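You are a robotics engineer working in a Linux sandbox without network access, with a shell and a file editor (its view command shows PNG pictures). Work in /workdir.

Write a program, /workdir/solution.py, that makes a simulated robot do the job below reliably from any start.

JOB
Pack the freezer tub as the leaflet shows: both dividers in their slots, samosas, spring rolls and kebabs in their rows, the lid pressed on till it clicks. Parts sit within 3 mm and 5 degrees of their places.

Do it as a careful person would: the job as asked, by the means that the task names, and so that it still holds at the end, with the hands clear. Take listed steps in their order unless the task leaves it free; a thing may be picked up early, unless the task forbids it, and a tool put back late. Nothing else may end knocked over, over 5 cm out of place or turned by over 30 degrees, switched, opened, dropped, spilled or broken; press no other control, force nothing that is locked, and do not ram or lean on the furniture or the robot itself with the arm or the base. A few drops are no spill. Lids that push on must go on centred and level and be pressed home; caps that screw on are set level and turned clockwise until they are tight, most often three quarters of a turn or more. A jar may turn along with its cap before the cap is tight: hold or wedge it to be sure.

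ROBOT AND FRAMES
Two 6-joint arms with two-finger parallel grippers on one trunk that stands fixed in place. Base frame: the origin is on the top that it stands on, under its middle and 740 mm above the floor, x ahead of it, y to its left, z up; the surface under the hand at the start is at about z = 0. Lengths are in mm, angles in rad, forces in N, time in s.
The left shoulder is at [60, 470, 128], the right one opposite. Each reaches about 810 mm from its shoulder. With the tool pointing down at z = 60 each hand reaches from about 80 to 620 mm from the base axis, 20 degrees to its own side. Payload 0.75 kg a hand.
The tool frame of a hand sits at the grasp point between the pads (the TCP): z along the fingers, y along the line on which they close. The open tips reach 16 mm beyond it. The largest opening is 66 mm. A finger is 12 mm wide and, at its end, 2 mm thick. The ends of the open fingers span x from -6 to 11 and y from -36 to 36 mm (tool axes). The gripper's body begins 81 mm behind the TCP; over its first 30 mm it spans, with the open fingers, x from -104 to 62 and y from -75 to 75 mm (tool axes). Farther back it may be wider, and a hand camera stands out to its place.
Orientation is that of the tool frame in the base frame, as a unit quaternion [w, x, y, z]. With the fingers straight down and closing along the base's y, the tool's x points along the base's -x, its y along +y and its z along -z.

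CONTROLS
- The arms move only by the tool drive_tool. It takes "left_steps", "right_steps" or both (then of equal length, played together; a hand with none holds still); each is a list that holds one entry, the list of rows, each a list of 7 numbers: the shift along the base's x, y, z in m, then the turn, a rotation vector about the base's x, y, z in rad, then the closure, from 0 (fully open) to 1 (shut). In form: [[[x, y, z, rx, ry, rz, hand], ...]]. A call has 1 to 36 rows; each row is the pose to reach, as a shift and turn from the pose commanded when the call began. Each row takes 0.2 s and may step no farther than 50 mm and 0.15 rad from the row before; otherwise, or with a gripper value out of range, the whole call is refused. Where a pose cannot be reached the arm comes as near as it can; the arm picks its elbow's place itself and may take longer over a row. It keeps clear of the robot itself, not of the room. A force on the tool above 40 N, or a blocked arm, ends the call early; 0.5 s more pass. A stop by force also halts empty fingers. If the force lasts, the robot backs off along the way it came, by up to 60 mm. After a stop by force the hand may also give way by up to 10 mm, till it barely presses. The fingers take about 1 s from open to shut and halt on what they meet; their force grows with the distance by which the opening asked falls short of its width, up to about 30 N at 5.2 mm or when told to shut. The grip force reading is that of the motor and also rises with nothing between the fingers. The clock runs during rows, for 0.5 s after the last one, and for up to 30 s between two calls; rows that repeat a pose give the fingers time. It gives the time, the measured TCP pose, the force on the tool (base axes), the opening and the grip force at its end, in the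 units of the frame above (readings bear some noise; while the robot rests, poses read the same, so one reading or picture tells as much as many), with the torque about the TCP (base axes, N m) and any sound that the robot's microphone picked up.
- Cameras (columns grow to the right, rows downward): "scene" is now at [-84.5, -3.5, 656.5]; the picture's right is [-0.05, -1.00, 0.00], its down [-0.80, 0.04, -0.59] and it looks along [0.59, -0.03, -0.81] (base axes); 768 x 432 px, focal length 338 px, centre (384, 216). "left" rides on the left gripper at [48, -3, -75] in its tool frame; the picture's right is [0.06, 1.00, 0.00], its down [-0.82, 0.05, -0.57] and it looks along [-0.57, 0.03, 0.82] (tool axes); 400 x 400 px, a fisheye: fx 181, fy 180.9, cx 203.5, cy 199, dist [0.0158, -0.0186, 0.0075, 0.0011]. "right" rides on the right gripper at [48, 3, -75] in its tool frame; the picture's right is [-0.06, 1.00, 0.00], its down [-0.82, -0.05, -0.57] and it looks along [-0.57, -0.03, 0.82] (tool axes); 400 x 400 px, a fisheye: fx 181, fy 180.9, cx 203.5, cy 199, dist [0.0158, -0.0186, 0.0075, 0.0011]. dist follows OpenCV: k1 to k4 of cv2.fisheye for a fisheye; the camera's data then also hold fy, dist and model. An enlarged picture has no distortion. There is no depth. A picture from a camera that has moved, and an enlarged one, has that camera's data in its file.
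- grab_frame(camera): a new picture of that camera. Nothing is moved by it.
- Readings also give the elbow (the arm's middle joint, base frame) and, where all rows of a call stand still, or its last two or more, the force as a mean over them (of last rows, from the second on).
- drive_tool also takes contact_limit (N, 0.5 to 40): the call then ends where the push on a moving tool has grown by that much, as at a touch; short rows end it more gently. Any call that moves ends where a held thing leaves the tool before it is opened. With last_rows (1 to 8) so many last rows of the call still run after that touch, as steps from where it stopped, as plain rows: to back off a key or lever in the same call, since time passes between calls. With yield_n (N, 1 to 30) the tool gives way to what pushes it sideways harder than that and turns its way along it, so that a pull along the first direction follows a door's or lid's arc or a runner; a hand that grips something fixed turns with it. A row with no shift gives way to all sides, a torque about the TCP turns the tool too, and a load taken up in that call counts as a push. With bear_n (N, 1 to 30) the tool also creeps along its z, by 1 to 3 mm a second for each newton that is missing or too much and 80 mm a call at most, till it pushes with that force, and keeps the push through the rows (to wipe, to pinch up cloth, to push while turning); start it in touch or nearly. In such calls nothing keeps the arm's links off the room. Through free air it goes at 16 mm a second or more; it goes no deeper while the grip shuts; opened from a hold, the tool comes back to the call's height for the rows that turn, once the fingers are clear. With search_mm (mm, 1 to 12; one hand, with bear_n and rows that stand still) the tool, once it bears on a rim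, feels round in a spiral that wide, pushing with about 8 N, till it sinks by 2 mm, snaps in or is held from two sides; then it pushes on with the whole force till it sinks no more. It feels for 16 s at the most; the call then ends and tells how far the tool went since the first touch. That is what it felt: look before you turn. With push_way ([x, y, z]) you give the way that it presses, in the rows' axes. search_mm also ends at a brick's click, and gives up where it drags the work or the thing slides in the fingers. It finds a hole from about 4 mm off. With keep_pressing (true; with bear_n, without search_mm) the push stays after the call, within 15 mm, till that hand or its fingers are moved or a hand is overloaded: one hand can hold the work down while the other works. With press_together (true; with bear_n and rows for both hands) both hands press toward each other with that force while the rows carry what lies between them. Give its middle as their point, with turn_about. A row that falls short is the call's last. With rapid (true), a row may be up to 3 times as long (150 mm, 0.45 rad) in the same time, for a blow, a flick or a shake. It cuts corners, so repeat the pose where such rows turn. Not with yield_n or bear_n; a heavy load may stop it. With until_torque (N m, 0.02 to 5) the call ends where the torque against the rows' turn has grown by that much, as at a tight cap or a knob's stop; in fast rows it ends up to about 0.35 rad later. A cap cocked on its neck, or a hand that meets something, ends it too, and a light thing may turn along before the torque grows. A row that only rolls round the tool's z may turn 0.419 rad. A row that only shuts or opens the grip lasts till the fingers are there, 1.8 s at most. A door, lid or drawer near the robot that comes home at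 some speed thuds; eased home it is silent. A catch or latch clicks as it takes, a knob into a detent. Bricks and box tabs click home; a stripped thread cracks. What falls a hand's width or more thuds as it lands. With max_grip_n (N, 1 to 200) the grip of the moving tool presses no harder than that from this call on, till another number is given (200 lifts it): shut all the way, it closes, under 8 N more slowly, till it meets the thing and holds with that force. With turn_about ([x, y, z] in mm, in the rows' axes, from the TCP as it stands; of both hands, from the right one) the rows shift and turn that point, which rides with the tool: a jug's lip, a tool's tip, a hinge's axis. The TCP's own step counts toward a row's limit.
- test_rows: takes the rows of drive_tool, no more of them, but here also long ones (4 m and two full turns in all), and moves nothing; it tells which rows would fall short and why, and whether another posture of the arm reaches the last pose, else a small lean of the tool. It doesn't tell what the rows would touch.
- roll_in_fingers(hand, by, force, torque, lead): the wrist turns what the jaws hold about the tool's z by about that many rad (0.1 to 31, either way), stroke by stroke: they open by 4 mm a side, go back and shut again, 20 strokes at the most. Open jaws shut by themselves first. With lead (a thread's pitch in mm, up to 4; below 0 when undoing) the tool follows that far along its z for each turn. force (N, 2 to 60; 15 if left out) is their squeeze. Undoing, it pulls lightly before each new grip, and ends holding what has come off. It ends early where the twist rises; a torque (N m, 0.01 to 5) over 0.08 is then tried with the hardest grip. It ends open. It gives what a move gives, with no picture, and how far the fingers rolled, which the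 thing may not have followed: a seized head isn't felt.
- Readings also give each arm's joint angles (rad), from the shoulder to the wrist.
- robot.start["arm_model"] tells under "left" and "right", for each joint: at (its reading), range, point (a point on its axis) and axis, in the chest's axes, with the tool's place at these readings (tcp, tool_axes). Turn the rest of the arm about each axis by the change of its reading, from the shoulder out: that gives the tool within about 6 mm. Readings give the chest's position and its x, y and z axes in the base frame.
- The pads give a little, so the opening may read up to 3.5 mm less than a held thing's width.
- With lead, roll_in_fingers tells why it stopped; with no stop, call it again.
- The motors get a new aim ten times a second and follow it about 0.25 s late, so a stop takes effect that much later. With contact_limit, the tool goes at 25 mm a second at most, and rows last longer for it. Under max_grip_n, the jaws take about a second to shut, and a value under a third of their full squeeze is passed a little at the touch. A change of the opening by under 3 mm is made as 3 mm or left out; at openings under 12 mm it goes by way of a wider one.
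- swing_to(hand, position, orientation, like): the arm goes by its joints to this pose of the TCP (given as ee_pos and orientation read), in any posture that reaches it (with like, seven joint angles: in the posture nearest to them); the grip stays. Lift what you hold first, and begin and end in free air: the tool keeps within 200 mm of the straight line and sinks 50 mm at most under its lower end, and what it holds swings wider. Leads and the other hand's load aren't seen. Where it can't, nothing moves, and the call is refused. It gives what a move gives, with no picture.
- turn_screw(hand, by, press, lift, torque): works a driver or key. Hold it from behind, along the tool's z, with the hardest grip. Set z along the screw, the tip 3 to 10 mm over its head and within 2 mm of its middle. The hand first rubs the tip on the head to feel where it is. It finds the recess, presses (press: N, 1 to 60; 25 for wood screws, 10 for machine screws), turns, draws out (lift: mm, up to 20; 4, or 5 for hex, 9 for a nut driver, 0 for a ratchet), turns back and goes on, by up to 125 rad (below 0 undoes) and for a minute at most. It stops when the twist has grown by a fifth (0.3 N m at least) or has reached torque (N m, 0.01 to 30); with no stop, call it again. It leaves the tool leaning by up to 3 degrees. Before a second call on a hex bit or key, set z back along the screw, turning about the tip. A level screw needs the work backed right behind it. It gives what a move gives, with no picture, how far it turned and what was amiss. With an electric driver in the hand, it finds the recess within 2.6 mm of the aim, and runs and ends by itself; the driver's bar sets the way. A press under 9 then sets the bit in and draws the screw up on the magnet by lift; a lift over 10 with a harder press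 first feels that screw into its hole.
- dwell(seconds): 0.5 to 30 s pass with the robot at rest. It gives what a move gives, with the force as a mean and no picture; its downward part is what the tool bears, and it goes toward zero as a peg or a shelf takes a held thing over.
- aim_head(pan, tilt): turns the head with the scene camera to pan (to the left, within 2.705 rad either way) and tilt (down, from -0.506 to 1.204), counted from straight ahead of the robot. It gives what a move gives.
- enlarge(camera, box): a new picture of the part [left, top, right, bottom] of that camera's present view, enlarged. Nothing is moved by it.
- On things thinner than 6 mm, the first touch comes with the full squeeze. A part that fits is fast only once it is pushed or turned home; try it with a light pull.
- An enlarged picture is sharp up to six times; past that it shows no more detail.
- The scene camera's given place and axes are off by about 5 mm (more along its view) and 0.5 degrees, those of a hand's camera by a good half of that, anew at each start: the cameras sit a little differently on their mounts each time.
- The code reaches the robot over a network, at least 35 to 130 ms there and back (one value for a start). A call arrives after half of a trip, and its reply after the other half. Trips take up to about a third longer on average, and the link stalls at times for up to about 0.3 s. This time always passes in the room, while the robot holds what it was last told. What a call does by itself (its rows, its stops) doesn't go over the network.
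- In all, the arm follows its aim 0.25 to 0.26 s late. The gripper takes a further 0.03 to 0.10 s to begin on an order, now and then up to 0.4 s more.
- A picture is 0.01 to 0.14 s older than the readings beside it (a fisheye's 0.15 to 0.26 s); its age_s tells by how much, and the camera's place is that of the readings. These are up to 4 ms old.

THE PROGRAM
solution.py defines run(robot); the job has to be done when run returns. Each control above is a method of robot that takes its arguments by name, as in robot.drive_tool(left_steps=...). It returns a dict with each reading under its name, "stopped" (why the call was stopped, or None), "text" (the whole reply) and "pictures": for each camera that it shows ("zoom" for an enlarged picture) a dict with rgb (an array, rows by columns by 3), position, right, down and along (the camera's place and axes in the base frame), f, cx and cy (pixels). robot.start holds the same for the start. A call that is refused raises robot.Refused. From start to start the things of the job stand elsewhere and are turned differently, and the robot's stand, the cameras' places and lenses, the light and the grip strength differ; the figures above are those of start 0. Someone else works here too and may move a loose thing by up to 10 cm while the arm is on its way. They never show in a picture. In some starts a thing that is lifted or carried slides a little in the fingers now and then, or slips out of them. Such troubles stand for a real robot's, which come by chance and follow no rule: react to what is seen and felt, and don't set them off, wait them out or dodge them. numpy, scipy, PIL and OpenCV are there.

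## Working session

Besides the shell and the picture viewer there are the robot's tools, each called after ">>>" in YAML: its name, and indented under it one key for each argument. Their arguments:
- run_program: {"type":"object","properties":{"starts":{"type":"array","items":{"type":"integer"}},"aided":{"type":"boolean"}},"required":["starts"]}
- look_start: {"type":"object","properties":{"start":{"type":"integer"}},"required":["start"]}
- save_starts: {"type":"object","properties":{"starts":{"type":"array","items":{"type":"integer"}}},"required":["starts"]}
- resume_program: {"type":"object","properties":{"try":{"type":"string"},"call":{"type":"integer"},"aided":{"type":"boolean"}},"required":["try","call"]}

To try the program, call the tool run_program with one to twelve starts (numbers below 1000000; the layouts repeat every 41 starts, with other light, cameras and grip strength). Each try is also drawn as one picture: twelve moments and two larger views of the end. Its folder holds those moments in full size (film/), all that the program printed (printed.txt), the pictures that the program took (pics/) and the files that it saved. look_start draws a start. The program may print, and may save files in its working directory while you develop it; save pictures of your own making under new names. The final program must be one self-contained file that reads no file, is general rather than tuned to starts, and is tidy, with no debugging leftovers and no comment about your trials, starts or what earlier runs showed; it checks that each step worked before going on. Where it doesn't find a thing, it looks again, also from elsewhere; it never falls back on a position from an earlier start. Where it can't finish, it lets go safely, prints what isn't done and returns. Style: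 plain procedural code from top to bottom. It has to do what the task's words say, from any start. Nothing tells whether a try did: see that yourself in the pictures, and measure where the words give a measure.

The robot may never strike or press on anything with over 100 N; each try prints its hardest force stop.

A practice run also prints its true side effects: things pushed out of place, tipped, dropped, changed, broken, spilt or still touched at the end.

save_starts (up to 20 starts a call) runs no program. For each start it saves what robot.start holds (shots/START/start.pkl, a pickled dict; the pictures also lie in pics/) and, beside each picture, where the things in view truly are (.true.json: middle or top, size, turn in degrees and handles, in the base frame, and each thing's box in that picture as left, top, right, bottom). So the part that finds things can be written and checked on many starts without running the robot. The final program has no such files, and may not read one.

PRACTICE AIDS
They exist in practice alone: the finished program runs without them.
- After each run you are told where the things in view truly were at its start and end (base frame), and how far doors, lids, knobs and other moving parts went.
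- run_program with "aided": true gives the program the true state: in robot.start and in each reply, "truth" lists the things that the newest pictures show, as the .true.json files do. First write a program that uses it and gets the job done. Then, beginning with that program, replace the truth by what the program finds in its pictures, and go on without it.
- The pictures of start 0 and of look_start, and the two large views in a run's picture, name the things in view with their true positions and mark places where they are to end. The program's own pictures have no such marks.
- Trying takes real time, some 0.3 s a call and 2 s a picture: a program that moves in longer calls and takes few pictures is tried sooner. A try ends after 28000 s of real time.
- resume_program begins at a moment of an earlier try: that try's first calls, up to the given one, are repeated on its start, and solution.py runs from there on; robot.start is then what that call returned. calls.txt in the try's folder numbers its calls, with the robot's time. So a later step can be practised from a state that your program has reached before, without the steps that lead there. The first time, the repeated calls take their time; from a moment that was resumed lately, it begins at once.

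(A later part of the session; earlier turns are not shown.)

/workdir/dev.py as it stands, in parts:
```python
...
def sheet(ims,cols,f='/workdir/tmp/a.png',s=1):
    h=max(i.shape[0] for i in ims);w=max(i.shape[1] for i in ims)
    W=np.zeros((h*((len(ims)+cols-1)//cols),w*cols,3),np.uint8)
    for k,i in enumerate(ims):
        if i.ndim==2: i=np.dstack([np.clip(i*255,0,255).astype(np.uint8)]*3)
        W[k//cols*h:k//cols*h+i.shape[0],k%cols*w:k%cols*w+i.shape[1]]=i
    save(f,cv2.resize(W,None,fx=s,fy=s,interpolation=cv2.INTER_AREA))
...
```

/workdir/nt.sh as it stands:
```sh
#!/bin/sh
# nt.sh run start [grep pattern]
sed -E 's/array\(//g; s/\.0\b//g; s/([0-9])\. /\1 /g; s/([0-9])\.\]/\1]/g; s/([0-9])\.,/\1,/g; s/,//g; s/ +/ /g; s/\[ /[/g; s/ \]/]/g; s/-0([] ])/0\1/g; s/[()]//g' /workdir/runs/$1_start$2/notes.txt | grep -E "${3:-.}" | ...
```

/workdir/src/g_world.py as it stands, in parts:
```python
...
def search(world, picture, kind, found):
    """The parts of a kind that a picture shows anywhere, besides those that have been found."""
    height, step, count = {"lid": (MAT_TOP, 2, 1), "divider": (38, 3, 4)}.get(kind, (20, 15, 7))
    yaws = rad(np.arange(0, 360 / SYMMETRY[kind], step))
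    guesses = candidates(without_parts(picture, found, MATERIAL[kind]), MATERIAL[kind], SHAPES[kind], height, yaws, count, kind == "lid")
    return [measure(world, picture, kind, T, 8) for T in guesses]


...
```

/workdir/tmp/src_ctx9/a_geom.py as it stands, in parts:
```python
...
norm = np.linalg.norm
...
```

```bash
cd /workdir && ./nt.sh 047 21 . 150 | head -50
```

```text
 41 left calibrated 0.86 tub moved [0 0] [0.3 0.2 0.2 -0.9 0.9 0.9]
 71 right calibrated 0.86 tub moved [-0.1 0] [-0.5 -0.3 -0.2 2.7 1.4 -1.4]
 74 MOVE 0 divider left from [218.5 -5.3 38] cost 0.02 drop 0 lean [0 0] w 3
 77 seen 0.94 [-1.3 0.7 1 0 0.4 0]
 80 again 0.91 [0.7 6.3 5.5 0.2 0 0.3]
 98 inspect 0.92 [219 -5.6 39.2] [90.3 2.7] [[245 -8 38] -90 0 [205 -8 38] -90 0]
 101 MOVE 0 divider left from [260.5 -5.6 38] cost 0.02 drop 0 lean [0 0.3] w 3
 104 seen 0.98 [-3 1.1 1.3 0.1 -0.2 -0.3]
 108 again 0.84 [0.5 6.4 5.2 0.1 0 0.4]
 126 inspect 0.92 [258.7 -5.5 40.5] [90.2 3.1] [[245 -8 38] -90 0]
 129 MOVE 0 divider left from [219 -5.6 39.2] cost 3.05 drop 0 lean [0 2.7] w 3
 132 seen 0.94 [-1.6 0.7 0.3 0.2 -0.9 -0.4]
 135 again 0.87 [0.4 7.1 5.3 0.2 0 0.3]
 153 inspect 0.92 [218.8 -5.4 38.7] [90.3 2.9] [[245 -8 38] -90 0 [205 -8 38] -90 0]
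 156 MOVE 0 divider left from [258.7 -5.5 40.5] cost 3.05 drop 0 lean [0 3.1] w 3
 159 seen 0.98 [-0.9 0.7 -0.2 0.3 -2.2 -0.2]
 162 again 0.88 [-0.1 7.9 4.4 0.2 0 0.2]
 180 inspect 0.92 [259 -5.6 40.1] [90.3 3.1] [[245 -8 38] -90 0]
 183 MOVE 0 divider left from [259 -5.6 40.1] cost 4.57 drop 0 lean [8 8.6] w 3
 186 seen 0.98 [-1 -0.1 0.3 0.4 -1.9 -0.3]
 189 again 0.85 [0.1 7.7 4.1 0.2 0 0.2]
 208 inspect 0.92 [259 -5.6 40.2] [90.3 2.9] [[245 -8 38] -90 0]
 211 MOVE 0 divider left from [218.8 -5.4 38.7] cost 4.57 drop 0 lean [8 8.7] w 3
 214 seen 0.99 [-1.3 0.3 1.1 0.3 -1.5 -0.3]
 217 again 0.89 [0.5 7.3 4.2 0.2 0 0.1]
 236 inspect 0.91 [218.6 -5.4 39.2] [90.3 2.8] [[245 -8 38] -90 0 [205 -8 38] -90 0]
 239 MOVE 0 divider left from [218.6 -5.4 39.2] cost 5.79 drop 0 lean [8 8.3] w 3
 242 seen 0.92 [-1.2 0.9 0.4 0.2 -0.8 -0.4]
 245 again 0.87 [0.3 6.9 5.9 0.2 0 0.3]
 263 inspect 0.92 [218.6 -5.6 39.9] [90.3 2.8] [[245 -8 38] -90 0 [205 -8 38] -90 0]
 266 MOVE 0 divider left from [259 -5.6 40.2] cost 5.79 drop 0 lean [8 8.4] w 3
 269 seen 0.72 [-2.8 0.8 -0.9 0.2 0 -0.3]
 273 again 0.78 [1.5 7.4 5.8 0.3 0 0.1]
 291 inspect 0.93 [258.6 -5.6 40.7] [90.3 3.1] [[245 -8 38] -90 0]
 294 MOVE 0 divider left from [218.6 -5.6 39.9] cost 8.05 drop 0 lean [0 2.8] w 3
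 297 seen 0.96 [-0.9 0.7 0 0.3 -1.3 -0.3]
 300 again 0.89 [0.1 7.2 4.9 0.2 0 0.4]
 318 inspect 0.92 [218.9 -5.5 39.2] [90.3 2.8] [[245 -8 38] -90 0 [205 -8 38] -90 0]
 321 MOVE 0 divider left from [258.6 -5.6 40.7] cost 8.05 drop 0 lean [0 3.1] w 3
 324 seen 0.98 [-1.2 0.8 -0.8 0.4 -2.1 -0.2]
 327 again 0.83 [0.3 7.2 5 0.2 0 0.1]
 345 inspect 0.93 [258.6 -5.6 40.6] [90.3 3] [[245 -8 38] -90 0]
 348 MOVE 0 divider left from [218.9 -5.5 39.2] cost 9.57 drop 0 lean [8 8.6] w 3
 351 seen 1 [-1.5 0.8 0.8 0.2 -1.5 -0.2]
 354 again 0.89 [0.4 7.2 4.3 0.2 0 0.1]
 373 inspect 0.92 [218.7 -5.4 39.1] [90.2 2.9] [[245 -8 38] -90 0 [205 -8 38] -90 0]
 376 MOVE 0 divider left from [258.6 -5.6 40.6] cost 9.57 drop 0 lean [8 8.7] w 3
 379 seen 0.98 [-0.8 1.1 -0.3 0.4 -2 -0.3]
 382 again 0.87 [0.1 7.1 4.2 0.2 0 0.2]
 401 inspect 0.92 [258.8 -5.5 40.3] [90.4 3] [[245 -8 38] -90 0]
```

```bash
cd /workdir && cat > t78.py <<'E'
from dev import *
import re,os
ims=[cv2.imread(f)[...,::-1] for f in ('runs/047_start21/v0077_seen.jpg','runs/047_start21/v0080_again.jpg','runs/044_start172/v0078_seen.jpg','runs/044_start172/v0082_again.jpg')]
sheet(ims,4)
S={}
for f in sorted(glob.glob('runs/0[2-4]*/notes.txt')):
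    if f[5:8]<'027': continue
    kind=None
    for l in open(f):
        m=re.search(r'MOVE \d+ (divider|samosa|spring roll|kebab|lid)',l)
        if m: kind=m.group(1)
        m=re.search(r'again ([\d.]+) \[(.*?)\]',l)
        if m and kind:
            v=np.array(m.group(2).split(),float);S.setdefault(kind,{}).setdefault(f[5:-10],[]).append([float(m.group(1)),*v])
for k,d in S.items():
    A=np.vstack([np.array(v)[:2] if '047' in r else v for r,v in d.items()]);h=norm(A[:,1:3],axis=1)
    print(k,len(A),'xy pct',np.percentile(h,[50,90,97,99,100]),'z',np.percentile(A[:,3],[1,50,99]),'share',np.percentile(A[:,0],[0,1,5]))
    print('   ',[(r,np.round(norm(np.array(v)[:,1:3],axis=1).max(),1).item()) for r,v in d.items() if norm(np.array(v)[:,1:3],axis=1).max()>4.3])
E
python t78.py
```

```text
divider 207 xy pct [2.16 4.9  6.05 6.42 7.13] z [-2.5   2.4  10.75] share [0.53 0.84 0.89]
    [('027_start51', 4.3), ('027_start53', 5.1), ('027_start55', 5.2), ('027_start56', 6.1), ('028_start44', 5.0), ('028_start45', 4.5), ('028_start50', 5.8), ('028_start56', 5.9), ('029_start41', 5.7), ('029_start42', 5.2), ('029_start45', 4.5), ('029_start50', 5.9), ('029_start53', 4.8), ('030_start50', 5.4), ('032_start86', 4.9), ('032_start93', 4.5), ('035_start125', 5.2), ('035_start135', 7.1), ('043_start211', 6.1), ('043_start346', 4.4), ('043_start376', 4.8), ('044_start336', 4.9), ('044_start370', 5.1), ('045_start209', 4.8), ('045_start211', 6.6), ('047_start21', 7.9)]
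samosa 459 xy pct [0.45 1.28 2.13 2.99 4.77] z [-2.21  0.4   3.  ] share [0.   0.42 0.82]
    [('027_start55', 4.7), ('029_start49', 4.8), ('035_start130', 4.6)]
spring roll 370 xy pct [0.4  0.95 1.56 3.01 4.97] z [-2.63  0.2   2.23] share [0.   0.59 0.81]
    [('030_start44', 5.0)]
kebab 353 xy pct [0.36 0.78 1.3  1.89 3.47] z [-1.5   0.1   4.28] share [0.45 0.58 0.8 ]
    []
lid 41 xy pct [0.81 1.72 2.   2.16 2.26] z [-1.32 -0.1   1.7 ] share [0.96 0.96 0.98]
    []
```

View /workdir/tmp/a.png

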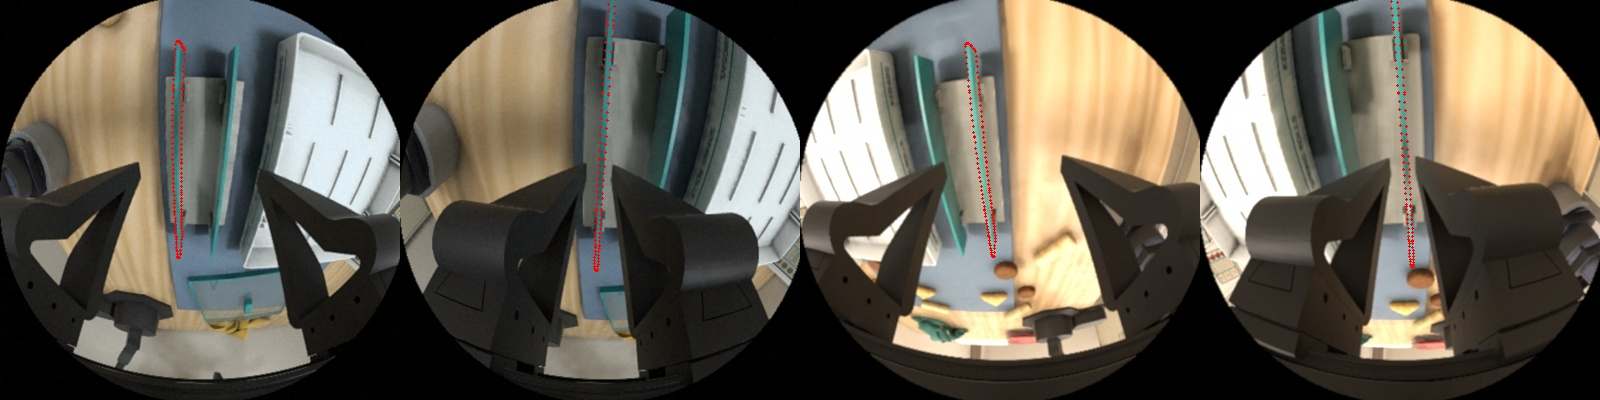

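```bash
cd /workdir && ls src && grep -n "def approach" -A48 src/i_act.py && cat final.sh cfg.sh nt.sh
```

```text
a_geom.py
b_vision.py
c_things.py
collect.py
d_arm.py
e_motion.py
f_setup.py
g_world.py
h_plan.py
i_act.py
j_run.py
32:def approach(robot, world, move, T, tool):
33-    """Bring the fingers down to a part at T along the tool's axis, unless they are off that line, blocked, or the part has gone."""
34-    arm, part = move["arm"], move["part"]
35-    set_opening(robot, arm, move["opening"], rows=2)
36-    if not (follow(robot, arm, straight(arm, backed(tool, 26))) and settle(robot, arm, backed(tool, 26), 1.5, 3.0, 3)):
37-        return False
38-    picture = part_picture(robot, arm, part["kind"], T, 10)
39-    seen = measure(world, picture, part["kind"], T, 4, part)
40-    note("  again", seen["share"], difference(seen["T"], T) * DEG); show("again", picture, part["kind"], seen["T"])  #D
41-    if seen["share"] < 0.3 or norm((seen["T"] - T)[:2, 3]) > 6:
42-        return False
43-    for distance in (19, 13, 7, 1) if in_tub(world, part) or part.get("known") else (1,):
44-        if not follow(robot, arm, straight(arm, backed(tool, distance), 7)) or (inv(tool) @ arm["tool"])[2, 3] < -distance - 4:
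45-            note("  blocked", distance, (inv(tool) @ arm["tool"])[:3, 3])  #D
46-            return False
47-    settle(robot, arm, tool, 0.8, 1.0, 3)
48-    miss = difference(tool, arm["tool"])
49-    note("  approach", miss * DEG)  #D
50-    return not arm["stopped"] and norm(miss[:2]) < 2.2 and abs(miss[2]) < 3.5
51-
52-
53-def let_go(robot, move, opening):
54-    arm = move["arm"]
55-    set_opening(robot, arm, min(FULL_OPENING, opening), rows=3)
56-    follow(robot, arm, straight(arm, backed(arm["tool"], 55), 8))
57-
58-
59-def take(robot, world, move):
60-    """Grasp a part; the move then holds the part's pose in the tool's frame."""
61-    arm, grasp = move["arm"], move["grasp"]
62-    T = sight_part(robot, world, move)
63-    if T is None:
64-        return False
65-    if approach(robot, world, move, T, backed(T @ grasp["tool"], -4 if "edges" in grasp else 0)):
66-        set_opening(robot, arm, max(0, grasp["width"] - 12), 12 if "edges" in grasp else SQUEEZE[move["part"]["kind"]], rows=3)
67-        note("  gripped", arm["opening"], "of", grasp["width"], arm["reply"][arm["name"] + "_grasp_force"])  #D
68-        if holding(arm) and abs(arm["opening"] - grasp["width"] + 1.5) < 4.5 + 0.05 * grasp["width"]:
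69-            move["origin"], move["held"] = arm["tool"], inv(arm["tool"]) @ T
70-            move["held"][1, 3] = inv(grasp["tool"])[1, 3]
71-            return True
72-    let_go(robot, move, move["opening"])
73-    return False
74-
75-
76-def regrasp(robot, world, move):
77-    """Change from a divider's edges to its faces: meanwhile the other hand holds it by one end and turns it upright."""
78-    arm, helper, part = move["arm"], move["helper"], move["part"]
79-    T, tool = meeting(arm, move["held"])
80-    if not (travel(robot, arm, tool, 150) and settle(robot, arm, tool, 2, 2)):
#!/bin/sh
# final.sh : the program without development lines
cd /workdir && cat src/[a-z]_*.py | grep -v '#D$' > solution.py && python -m py_compile solution.py && wc -l solution.py
#!/bin/sh
# cfg.sh "python dict items" : build the dev solution with this test configuration
cd /workdir && echo "CONFIG.update($1)" > tmp/config.py && ./build.sh cmp.py tap.py tmp/config.py
#!/bin/sh
# nt.sh run start [grep pattern]
sed -E 's/array\(//g; s/\.0\b//g; s/([0-9])\. /\1 /g; s/([0-9])\.\]/\1]/g; s/([0-9])\.,/\1,/g; s/,//g; s/ +/ /g; s/\[ /[/g; s/ \]/]/g; s/-0([] ])/0\1/g; s/[()]//g' /workdir/runs/$1_start$2/notes.txt | grep -E "${3:-.}" | cut -c1-${4:-170}
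```

```bash
cd /workdir && cat src/c_things.py | head -120; cat src/i_act.py
```

```text
# ---------------------------------------------------------------- the parts
# The tub's frame has its origin under its middle, x toward the far wall and y toward the samosas.
# A food's and a divider's frame has its origin in the middle of it; the lid's lies under its middle.

MAT_X, MAT_Y, MAT_TOP = 170.0, 430.0, 12.0
TUB_X, TUB_Y, TUB_TOP, TUB_WALL, TUB_FLOOR = 113.2, 135.2, 42.0, 2.8, 4.0
SLOTS = (49.0, -56.0)
RIBS = [(x, 61, 121) for x in (-36, 36)] + [(x, *y) for x in (-54, 0, 54) for y in ((-43.5, 36.5), (-123, -67))]
LID_X, LID_Y, SKIRT = 117.3, 139.3, 11.8
LEAFLET_WIDTH, LEAFLET_LEAN, LEAFLET_FOOT = 420.0, 0.423, 208.0


def rounded(outline, height, power, inset):
    """A convex body with this outline at half its height, which draws in toward the top and the bottom."""
    angles = np.linspace(-np.pi / 2, np.pi / 2, 9)
    bend = lambda values: np.sign(values) * np.abs(values) ** (2 / power)
    return np.vstack([np.c_[outline * (1 - np.array(inset) * (1 - bend(np.cos(angle)))),
                            np.full(len(outline), height / 2 * bend(np.sin(angle)))] for angle in angles])


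def rounded_polygon(corners, radius):
    angles = np.arange(24) * np.pi / 12
    ways = np.c_[np.cos(angles + 0.13), np.sin(angles + 0.13)]
    return np.array(corners)[(ways @ np.array(corners).T).argmax(1)] + radius * ways


def slab(half_x, half_y, radius, layers):
    """A box with round corners, built of layers that are each given by their height and inset."""
    corners = list(itertools.product((radius - half_x, half_x - radius), (radius - half_y, half_y - radius)))
    return np.vstack([np.c_[rounded_polygon(corners, radius - inset), np.full(24, z)] for z, inset in layers])


MAT = slab(MAT_X, MAT_Y, 5, [(0, 4), (1.2, 1.4), (4, 0), (8, 0), (10.8, 1.2), (12, 4)])
TUB = slab(TUB_X, TUB_Y, 4, [(0, 3.9), (1.2, 1.2), (4, 0), (TUB_TOP, 0)])
TUB_RIM = rectangle(TUB_X, TUB_Y, TUB_TOP, 8, 4)
LID_RIM = [box_points((x - 9, x + 9), (y - 9, y + 9), (-3, SKIRT + 3)) for x, y in rectangle(LID_X - 1, LID_Y - 1, 0, 0, 15)[:, :2]]
DIVIDER_ENDS = np.array([(-105, 0, 0), (105, 0, 0)])
KNOB = slab(8, 34, 2.5, [(SKIRT, 0), (26.5, 0), (28.3, 0.7), (29, 2.4)])

SHAPES = {
    "divider": box_points((-109.5, 109.5), (-1.5, 1.5), (-18, 18)),
    "samosa": rounded(rounded_polygon([29.7 * about_z(k * 2 * np.pi / 3)[:2, 0] for k in range(3)], 3.95), 21, 1.75, 0.49),
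    "spring roll": rounded(rounded_polygon(list(itertools.product((-33.8, 33.8), (-8.1, 8.1))), 5.35), 22.6, 2.45, (0.08, 0.88)),
    "kebab": rounded(rounded_polygon([(0, 0)], 20.65), 18, 2.75, 0.37),
    "lid": box_points((-LID_X, LID_X), (-LID_Y, LID_Y), (0, SKIRT)),
}
PLANES = {kind: block(points) for kind, points in SHAPES.items()}
SURFACES = {kind: surface(KNOB if kind == "lid" else points) for kind, points in SHAPES.items()}
MATERIAL = {"divider": "teal", "samosa": "pastry", "spring roll": "pastry", "kebab": "meat", "lid": "teal"}
SYMMETRY = {"divider": 2, "samosa": 3, "spring roll": 2, "kebab": 24, "lid": 2}
FOODS = ("samosa", "spring roll", "kebab")

PLACES = ([("divider", flat_pose(0, y, TUB_FLOOR + 18)) for y in SLOTS]
          + [("samosa", flat_pose(x + 0.3, 91, TUB_FLOOR + 10.5)) for x in (72, 0, -72)]
          + [("spring roll", flat_pose(x, -3.5, TUB_FLOOR + 11.5, np.pi / 2)) for x in (81, 27, -27, -81)]
          + [("kebab", flat_pose(x, -94.8, TUB_FLOOR + 9)) for x in (81, 27, -27, -81)]
          + [("lid", flat_pose(0, 0, TUB_TOP - 7.6))])

TUB_WALLS = ([box(sorted((side * TUB_X, side * (TUB_X - TUB_WALL))), (-TUB_Y, TUB_Y), (0, TUB_TOP)) for side in (1, -1)]
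             + [box((-TUB_X, TUB_X), sorted((side * TUB_Y, side * (TUB_Y - TUB_WALL))), (0, TUB_TOP)) for side in (1, -1)])
TUB_RAILS = [box(x, (y - 5, y + 5), (0, 38)) for x in ((-TUB_X, -103), (103, TUB_X)) for y in SLOTS]
TUB_BOTTOM = ([box((-TUB_X, TUB_X), (-TUB_Y, TUB_Y), (0, TUB_FLOOR))]
              + [box((x - 1.5, x + 1.5), y, (0, TUB_FLOOR + 4)) for x, *y in RIBS])
RACK = [box((-84, 84), (-35, 35), (0, 20))] + [box((x - 9, x + 9), (y - 5, y + 5), (0, 33)) for x in (-67, 67) for y in (-20, 20)]
MAT_SLABS = [box((-MAT_X + inset, MAT_X - inset), (-MAT_Y + inset, MAT_Y - inset), (0, top)) for inset, top in ((0, 9.5), (1.5, MAT_TOP))]
LEAFLET = [box((0, 60), (-LEAFLET_WIDTH / 2, LEAFLET_WIDTH / 2), (0, 300))]
TABLE_AND_ROBOT = ([box((-1000, 1000), (-1500, 1500), (-50, 0)), box((-40, 50), (-45, 45), (0, 700))]
                   + [box((x - half, x + half), (y - half, y + half), (0, top))
                      for x, y, _ in SHOULDER.values() for half, top in ((90, 20), (55, 190))])
SOLIDS = {"divider": [box((-109.5, 109.5), (-1.5, 1.5), (-18, 18))],
          "lid": [box((-LID_X, LID_X), (-LID_Y, LID_Y), (0, SKIRT)), box((-8, 8), (-34, 34), (0, 29))]}


def outline_of(kind):
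    counts = {"divider": (100, 5), "lid": (240, 0)}.get(kind, (60, 0))
    bodies = [(SHAPES[kind], *counts)] + [(KNOB, 40, 0)] * (kind == "lid")
    return lambda M: [(MATERIAL[kind], silhouette(points, M, count, least)) for points, count, least in bodies]


def mat_outline(M):
    return [("mat", silhouette(MAT, M, 240))]


def tub_outline(M):
    return [("bright", silhouette(TUB, M, 240))]


def rim_outline(M):
    return [("bright", TUB_RIM)]


# ---------------------------------------------------------------- the hand, in its tool frame

TIP, TIP_MIDDLE, FINGER_SLOPE = 15.8, 3.5, np.arctan(0.44)
MOUNT = {name: pose(Rotation.from_matrix([[0.0585 * side, -0.8162, -0.5748], [0.9983, 0.0483 * side, 0.033 * side],
                                          [0.0009 * side, -0.5757, 0.8177]]).as_matrix(), (47.7, -2.3 * side, -75.6))
         for name, side in SIDE.items()}
PALM = block(box_points((-104, 20), (-75, 75), (-200, -66)))


def finger_points(opening, side, length=75.0):
    """One finger: a wedge that widens from its tip upward."""
    return np.vstack([box_points((-1.4 - 0.362 * h, 8.5 + 0.2 * h),
                                 side * (opening / 2 + np.array([0.1 * h, 1.6 + 0.44 * h])), (TIP - h,)) for h in (0, length)])


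FINGER = block(finger_points(0, 1))
FINGER_EDGES = np.linspace(*finger_points(0, 1).reshape(2, 4, 3), 51).reshape(-1, 3)
BODY = np.vstack([rectangle(87, 75, z, 0, 8)[:, :3] - [17, 0, 0] for z in (-72, -110, -150)])
RAIL = np.vstack([rectangle(43, 75, z, 0, 8)[:, :3] + [7, 0, 0] for z in (-80, -110)])


def hand_blocks(opening):
    return [PALM] + [block(finger_points(opening, side)) for side in (1, -1)]


# ---------------------------------------------------------------- taking a part and putting it down

SQUEEZE = {"divider": 200, "lid": 200, "samosa": 3, "spring roll": 3, "kebab": 3}
VIEW = {"divider": (30, 20, -60), "lid": (35, 0, -110)}
HELD_SPREAD = dict.fromkeys(FOODS, (3, 0.5, 2, 0.02, 0.04, 0.04, 0.03)) | {
    "divider": (0.3, 0.5, 0.3, 0.006, 0.02, 0.015, 0.2), "lid": (2, 1, 2, 0.02, 0.04, 0.02, 1e-4)}


def part_picture(robot, arm, kind, T, margin):
    if kind not in FOODS:
        return hand_picture(robot, arm)
    return close_up(robot, arm, apply(T, SHAPES[kind] * (1 + margin / 25)))


def sight_part(robot, world, move):
    """Hover over a part and measure it by the reckoning of that arm. None if it is not there."""
    arm, part, T = move["arm"], move["part"], move["start"]
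    view = T @ move["grasp"]["tool"] @ flat_pose(*VIEW.get(part["kind"], (0, 0, -55)))
    if not travel(robot, arm, within_reach(arm, view, 590)):
        return None
    picture = part_picture(robot, arm, part["kind"], T, 20)
    seen = measure(world, picture, part["kind"], T, 9, part)
    note("  seen", seen["share"], difference(seen["T"], T) * DEG); show("seen", picture, part["kind"], seen["T"])  #D
    if part["kind"] in FOODS:
        turn = 0 if part["kind"] == "kebab" else difference(seen["T"], T)[5]
        seen["T"][:3, :3] = about_z(turn) @ T[:3, :3]
    return seen["T"] if seen["share"] > 0.55 else None


def approach(robot, world, move, T, tool):
    """Bring the fingers down to a part at T along the tool's axis, unless they are off that line, blocked, or the part has gone."""
    arm, part = move["arm"], move["part"]
    set_opening(robot, arm, move["opening"], rows=2)
    if not (follow(robot, arm, straight(arm, backed(tool, 26))) and settle(robot, arm, backed(tool, 26), 1.5, 3.0, 3)):
        return False
    picture = part_picture(robot, arm, part["kind"], T, 10)
    seen = measure(world, picture, part["kind"], T, 4, part)
    note("  again", seen["share"], difference(seen["T"], T) * DEG); show("again", picture, part["kind"], seen["T"])  #D
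    if seen["share"] < 0.3 or norm((seen["T"] - T)[:2, 3]) > 6:
        return False
    for distance in (19, 13, 7, 1) if in_tub(world, part) or part.get("known") else (1,):
        if not follow(robot, arm, straight(arm, backed(tool, distance), 7)) or (inv(tool) @ arm["tool"])[2, 3] < -distance - 4:
            note("  blocked", distance, (inv(tool) @ arm["tool"])[:3, 3])  #D
            return False
    settle(robot, arm, tool, 0.8, 1.0, 3)
    miss = difference(tool, arm["tool"])
    note("  approach", miss * DEG)  #D
    return not arm["stopped"] and norm(miss[:2]) < 2.2 and abs(miss[2]) < 3.5


def let_go(robot, move, opening):
    arm = move["arm"]
    set_opening(robot, arm, min(FULL_OPENING, opening), rows=3)
    follow(robot, arm, straight(arm, backed(arm["tool"], 55), 8))


def take(robot, world, move):
    """Grasp a part; the move then holds the part's pose in the tool's frame."""
    arm, grasp = move["arm"], move["grasp"]
    T = sight_part(robot, world, move)
    if T is None:
        return False
    if approach(robot, world, move, T, backed(T @ grasp["tool"], -4 if "edges" in grasp else 0)):
        set_opening(robot, arm, max(0, grasp["width"] - 12), 12 if "edges" in grasp else SQUEEZE[move["part"]["kind"]], rows=3)
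        note("  gripped", arm["opening"], "of", grasp["width"], arm["reply"][arm["name"] + "_grasp_force"])  #D
        if holding(arm) and abs(arm["opening"] - grasp["width"] + 1.5) < 4.5 + 0.05 * grasp["width"]:
            move["origin"], move["held"] = arm["tool"], inv(arm["tool"]) @ T
            move["held"][1, 3] = inv(grasp["tool"])[1, 3]
            return True
    let_go(robot, move, move["opening"])
    return False


def regrasp(robot, world, move):
    """Change from a divider's edges to its faces: meanwhile the other hand holds it by one end and turns it upright."""
    arm, helper, part = move["arm"], move["helper"], move["part"]
    T, tool = meeting(arm, move["held"])
    if not (travel(robot, arm, tool, 150) and settle(robot, arm, tool, 2, 2)):
        return False
    T = arm["tool"] @ inv(tool) @ T
    tool = min((T @ END_GRASP @ flat_pose(0, 0, 0, turn) for turn in (0, np.pi)), key=lambda tool: strain(helper, tool))
    set_opening(robot, helper, 34)
    if travel(robot, helper, backed(tool, 60)) and follow(robot, helper, straight(helper, tool)):
        set_opening(robot, helper, 0, rows=3)
    note("  helper", difference(tool, helper["tool"]) * DEG, helper["opening"], helper["force"], arm["force"])  #D
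    keeping = dict(move, arm=helper, grasp={"tool": END_GRASP, "width": 3.0}, held=inv(tool) @ T, origin=raised(tool, -40), opening=14)
    if holding(helper) and helper["opening"] < 6:
        let_go(robot, move, 55)
        follow(robot, arm, straight(arm, backed(arm["tool"], 40)))
        tool = min((tool @ flat_pose(0, 0, 0, turn) for turn in (-np.pi / 2, np.pi / 2)), key=lambda tool: strain(helper, tool))
        follow(robot, helper, straight(helper, tool))
        part["T"] = right_way_up(helper["tool"] @ keeping["held"])
        for _ in range(3):
            onward = plan_move(world, [arm], part, move["goal"])
            note_move(0, onward)  #D
            if onward and holding(helper) and take(robot, world, onward):
                let_go(robot, keeping, 30)
                park(robot, helper)
                move.update(onward)
                return True
        park(robot, arm)
        move.update(keeping)
    else:
        let_go(robot, keeping, 34)
        park(robot, helper)
    return False


def sight_tub(picture, world):
    """What carries a pose in the world over to the reckoning of the arm that took this picture of the tub, or None."""
    spread, tub = np.array([3, 3, 1.5, 0.005, 0.005, 0.012]), world["tub"]
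    foods = [block(apply(part["T"], SHAPES[part["kind"]])) for part in world["parts"] if part["kind"] in FOODS and in_tub(world, part)]
    picture = dict(picture, blocks=picture["blocks"] + foods)
    views, places = [(picture, tub_outline)], [tub]
    for part in world["parts"]:
        if part["kind"] == "divider" and part.get("seated"):
            views.append((with_walls(world, picture, "divider", part), outline_of("divider")))
            places.append(min((tub @ place for _, place in PLACES[:2]), key=lambda T: norm((T - part["T"])[:3, 3])))
    x, share = align(views, lambda x: [inv(nudged(picture["eye"], x * spread)) @ T for T in places], np.zeros(6), (7, 5, 3, 2, 1.5))
    note("  tub", share, difference(picture["eye"] @ inv(nudged(picture["eye"], x * spread)) @ tub, tub) * DEG); show("tub", picture, "tub", picture["eye"] @ inv(nudged(picture["eye"], x * spread)) @ tub)  #D
    return picture["eye"] @ inv(nudged(picture["eye"], x * spread)) if share > 0.5 else None


def sight_held(picture, move):
    """A held part's pose in the tool's frame: it may have slid and turned between the pads, which squash a food."""
    arm, kind, held = move["arm"], move["part"]["kind"], move["held"]
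    camera, spread = inv(arm["mount"]), np.array(HELD_SPREAD[kind])
    squash = min(1.0, (arm["opening"] + 0.5) / move["grasp"]["width"]) if kind in FOODS else 1.0
    if kind == "divider":
        pitched = [nudged(held, [0, 0, 0, 0, pitch, 0]) for pitch in rad(np.arange(-14, 14.1, 0.5))]
        ends = np.dstack(np.meshgrid(np.r_[100:107:2, 112:119:2] * -np.sign(held[0, 0]), np.arange(-3, 3.1), 18.0))
        teal = [sample(cue(picture, "teal"), project(picture, apply(camera @ T, ends))).max(0) for T in pitched]
        held = pitched[np.argmax(np.array(teal) @ np.repeat([1, -1], 4))]

    def placed(x):
        return [camera @ np.diag([1, squash + x[6] * spread[6], 1, 1]) @ nudged(held, x[:6] * spread[:6])]

    x, share = align([(picture, outline_of(kind))], placed, np.zeros(7), (8, 6, 4, 3, 2, 1.5, 1))
    return nudged(held, x[:6] * spread[:6]), share


def line_up(robot, world, move, hover):
    """Hover near the goal and look at the tub and the held part. Returns the goal by the arm's reckoning, or None."""
    arm, kind = move["arm"], move["part"]["kind"]
    for _ in range(2):
        if not travel(robot, arm, flat_pose(*hover) @ move["goal"] @ inv(move["held"]), 110 if kind in FOODS else 125):
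            return None
        picture = hand_picture(robot, arm)
        close = part_picture(robot, arm, kind, arm["tool"] @ move["held"], 10) if kind in FOODS else picture
        before = move["held"]  #D
        move["held"], share = sight_held(close, move)
        note("  held", share, difference(move["held"], before) * DEG, arm["opening"]); show("held", close, kind, arm["tool"] @ move["held"])  #D
        if share < 0.3 or not holding(arm):
            return None
        if move.get("aside"):
            return move["goal"]
        if kind in FOODS:
            picture["blocks"] += [block(apply(arm["tool"] @ move["held"], SHAPES[kind]))]
        shift = sight_tub(picture, world)
        if shift is not None:
            return shift @ move["goal"]
        place = inv(world["tub"]) @ move["goal"]
        travel(robot, arm, pose(arm["tool"][:3, :3], (330, SIDE[arm["name"]] * 400, 200)))
        find_tub(robot, world)
        move["goal"] = world["tub"] @ place
    return None


def put_food(robot, world, move):
    arm, kind = move["arm"], move["part"]["kind"]
    goal = line_up(robot, world, move, (0, 0, 48))
    if goal is None:
        return False
    lying = goal @ move["grasp"]["tool"] @ move["held"]
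    turn = 0 if kind == "kebab" else difference(goal, lying)[5]
    lying = pose(about_z(turn) @ lying[:3, :3], goal[:3, 3])
    lying = raised(lying, apply(goal, SHAPES[kind])[:, 2].min() - apply(lying, SHAPES[kind])[:, 2].min() + move["drop"])
    tool = lying @ inv(move["held"])
    above = raised(tool, 46 - move["drop"])
    if not follow(robot, arm, straight(arm, above) + straight(arm, raised(tool, 1), 8, above)):
        return False
    settle(robot, arm, tool)
    note("  release", difference(tool, arm["tool"]) * DEG, "tilt", np.degrees(tilt_of(lying)), arm["force"])  #D
    let_go(robot, move, max(arm["opening"], move["grasp"]["width"]) + RELEASE_PLAY)
    return True


def feel_for_slots(robot, world, move, tool, radius):
    """Wriggle the held divider in past the rim and then past the rails' tops, with a look after each. Says whether it is in.

    An end that catches sticks out farther than was thought, and the divider's pose in the hand is corrected for that.
    """
    arm = move["arm"]
    for top, bottom, turns in ((40, 29, 4), (29, 22, 2)):
        if not wriggle(robot, arm, tool, top, bottom, radius, turns):
            return False
        picture = hand_picture(robot, arm)
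        held, shift = sight_held(picture, move)[0], sight_tub(picture, world)
        if shift is None:
            return False
        ends = apply(inv(shift @ move["goal"]) @ arm["tool"] @ held, DIVIDER_ENDS)
        note("  ends", ends[:, 1], ends[:, 2], rel("teal divider"))  #D
        slope = ends[1, 2] - ends[0, 2]
        if abs(slope) > 9:
            move["held"] = move["held"] @ flat_pose(1.8 * np.sign(slope), 0, 0)
        if abs(slope) > 9 or np.abs(ends[:, 1]).max() > 3.5:
            return False
        radius = 1.5
    return ends[:, 2].mean() < 30


def put_divider(robot, world, move):
    """Bring a divider into its slots, and push it down only once it is seen to be in both."""
    arm = move["arm"]
    move["origin"] = raised(move["goal"], 27) @ inv(move["held"])
    for attempt in range(5):
        goal = line_up(robot, world, move, (-20, 0, 52))
        if goal is None:
            break
        tool = flat_pose(-0.6, 0, 0) @ goal @ inv(move["held"])
        if not (follow(robot, arm, straight(arm, raised(tool, 48), 6)) and follow(robot, arm, straight(arm, raised(tool, 42), 4))):
            break
        settle(robot, arm, raised(tool, 41))
        note("  hover", difference(raised(tool, 41), arm["tool"]) * DEG, rel("teal divider"))  #D
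        if feel_for_slots(robot, world, move, tool, 2.0 + 0.2 * attempt):
            follow(robot, arm, straight(arm, raised(tool, -4), 4))
            note("  down", difference(tool, arm["tool"]) * DEG, arm["force"], rel("teal divider"))  #D
            if (arm["tool"] - tool)[2, 3] < 11:
                let_go(robot, move, 14)
                return True
        follow(robot, arm, straight(arm, raised(arm["tool"], 55 - (arm["tool"] - tool)[2, 3]), 5))
    return False


def put_lid(robot, world, move):
    """Lay the lid on the rim and press on its knob, harder and harder, till it snaps on."""
    arm = move["arm"]
    for attempt in range(3):
        goal = line_up(robot, world, move, (0, 0, 44))
        if goal is None:
            break
        tool, arm["heard"] = goal @ inv(move["held"]), ""
        if not follow(robot, arm, straight(arm, raised(tool, 13), 6)):
            break
        settle(robot, arm, raised(tool, 12))
        note("  hover", difference(raised(tool, 12), arm["tool"]) * DEG, rel("clear lid"))  #D
        wriggle(robot, arm, tool, 11, 0, 1.4 + 0.8 * attempt, 3)
        for depth in range(7, 36 + 4 * attempt, 4):
            if arm["heard"] or not follow(robot, arm, straight(arm, raised(tool, -depth), 3)):
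                break
            note("  down", depth, difference(tool, arm["tool"]) * DEG, arm["force"], rel("clear lid"))  #D
        if "snap" in arm["heard"] or "click" in arm["heard"]:
            follow(robot, arm, [arm["q"]])
            let_go(robot, move, 30)
            return True
        follow(robot, arm, straight(arm, raised(tool, 45), 6))
    return False


PUT = dict.fromkeys(FOODS, put_food) | {"divider": put_divider, "lid": put_lid}


def put_back(robot, move):
    """Set down a part that could not be placed, if it is still in the hand."""
    arm = move["arm"]
    arm["stopped"] = None
    if holding(arm):
        travel(robot, arm, within_reach(arm, raised(move["origin"], 45), 592))
        wriggle(robot, arm, move["origin"], 40, 2, 2.5 if move["part"]["kind"] == "divider" else 0, 3)
        let_go(robot, move, move["opening"])


def slide(robot, world, move):
    """Slide a samosa to its goal."""
    arm, grasp, way = move["arm"], move["grasp"]["tool"], move["way"]
    start = sight_part(robot, world, move)
    shift = None if start is None else sight_tub(hand_picture(robot, arm), world)
    if shift is None:
        return False
    goal = shift @ move["goal"]
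    ahead, aside = apply(inv(goal), start[:3, 3])[:2]
    done = approach(robot, world, move, start, goal @ flat_pose(ahead - 5 * way, aside, 0) @ grasp)
    if done:
        follow(robot, arm, straight(arm, goal @ flat_pose(-way, 0, 0) @ grasp, 2.5))
        settle(robot, arm, goal @ grasp, 0.5, 2.0, 3)
        note("  pushed", difference(goal @ grasp, arm["tool"]) * DEG)  #D
        follow(robot, arm, straight(arm, goal @ flat_pose(-5 * way, 0, 1) @ grasp, 3))
    let_go(robot, move, move["opening"])
    return done


def rake(robot, world, move):
    """Sweep a food a little way, sinking as it gives. That finishes nothing: it has to be looked at afterwards."""
    arm, T = move["arm"], sight_part(robot, world, move)
    if T is not None:
        tool = T @ move["grasp"]["tool"]
        if approach(robot, world, move, T, tool):
            follow(robot, arm, straight(arm, nudged(tool, np.r_[16 * move["sweep"] - 3 * UP, 0, 0, 0]), 2.5))
            note("  raked", difference(arm["tool"], tool) * DEG, arm["force"])  #D
        let_go(robot, move, 0)
    return False


def park(robot, arm):
    arm["stopped"] = None
    travel(robot, arm, rest_pose(arm))
    set_opening(robot, arm, FULL_OPENING)
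    with contextlib.suppress(robot.Refused):
        swing(robot, arm, rest_pose(arm))


def look_down(robot, arm, spots, height):
    """Pictures from above those of these spots that the arm reaches; it parks after them."""
    arm["stopped"] = None
    follow(robot, arm, straight(arm, within_reach(arm, raised(arm["tool"], max(0, 110 - arm["tool"][2, 3])), 592)))
    set_opening(robot, arm, FULL_OPENING)
    tools = [within_reach(arm, pose(pointing_down(), (x, y, height))) for x, y in spots]
    pictures = [dict(hand_picture(robot, arm), range=300) for T in tools if strain(arm, raised(T, -45)) < 5 and travel(robot, arm, T)]
    park(robot, arm)
    return pictures


def inspect(robot, world, arm, part):
    """Find out how a part lies after a move. A food that simply rests on what is under it is left to the scene camera."""
    spot = part["T"][:2, 3]
    pictures = look_down(robot, arm, spot + [(-30, -80), (-120, 0), (40, 0), (-30, 80)], 150)
    find_tub(robot, world)
    pictures.insert(0, scene_picture(robot, world["scene"], box_points(spot[0] + [-220, 220], spot[1] + [-240, 240], (0, 60))))
    part.update(search_fallen(world, pictures, part))
    part["known"] = part["share"] > 0.55 and not (rests(world, part) and tilt_of(part["T"]) < rad(35))
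    note("  inspect", part["share"], "resting" * int(rests(world, part)), part["T"][:3, 3], np.degrees([yaw_of(part["T"]), tilt_of(part["T"])]), [(o["centre"], o["yaw"], o["tilt"]) for o in TAP.truth or [] if NAMES.get(o["name"], o["name"]) == part["kind"] and norm(o["centre"] - part["T"][:3, 3]) < 35])  #D
    if (slot := slot_of(world, part)) is not None:
        part.update(T=slot, seated=True)


def transfer(robot, world, move):
    if not take(robot, world, move):
        return False
    inject(move, world)  #D
    follow(robot, move["arm"], straight(move["arm"], raised(move["arm"]["tool"], 45)))
    return ("edges" not in move["grasp"] or regrasp(robot, world, move)) and PUT[move["part"]["kind"]](robot, world, move)


def carry_out(robot, world, move):
    """Make a move and go out of the scene camera's way. A move that fails is noted, so that another is tried."""
    part, kind, done = move["part"], move["part"]["kind"], False
    with contextlib.suppress(robot.Refused):
        done = (slide if "way" in move else rake if "sweep" in move else transfer)(robot, world, move)
    if done:
        part.update(T=move["goal"], known=kind == "lid", seated=kind == "lid", last=move)
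    else:
        world["failures"].append(move)
        if "held" in move:
            put_back(robot, move)
            part["T"] = move["arm"]["tool"] @ move["held"]
    if kind == "divider" or not done:
        inspect(robot, world, move["arm"], part)
    else:
        park(robot, move["arm"])


def nearer_arm(arms, part):
    return min(arms, key=lambda arm: norm(part["T"][:3, 3] - SHOULDER[arm["name"]]))


def look_around(robot, world, arms, kind):
    """Search from above, with the hands' cameras, for a part that the scene camera does not show well."""
    doubtful = [part for part in world["parts"] if part["kind"] == kind and not trusted(part)]
    world["parts"] = [part for part in world["parts"] if all(part is not other for other in doubtful)]
    part, spots = (doubtful + [{"kind": kind, "T": np.eye(4)}])[0], np.array([(330, 520), (420, 330), (400, 60), (200, 40), (60, 230)])
    pictures = [picture for arm in arms for picture in look_down(robot, arm, spots * [1, SIDE[arm["name"]]], 190)]
    part.update(search_fallen(world, pictures + table_pictures(robot, world["scene"]), part))
    note("  around", part["share"], part["T"][:3, 3])  #D
    if part["share"] > 0.35:
        inspect(robot, world, nearer_arm(arms, part), part)
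    if part["share"] > 0.6:
        world["parts"].append(dict(part, known=True))
```

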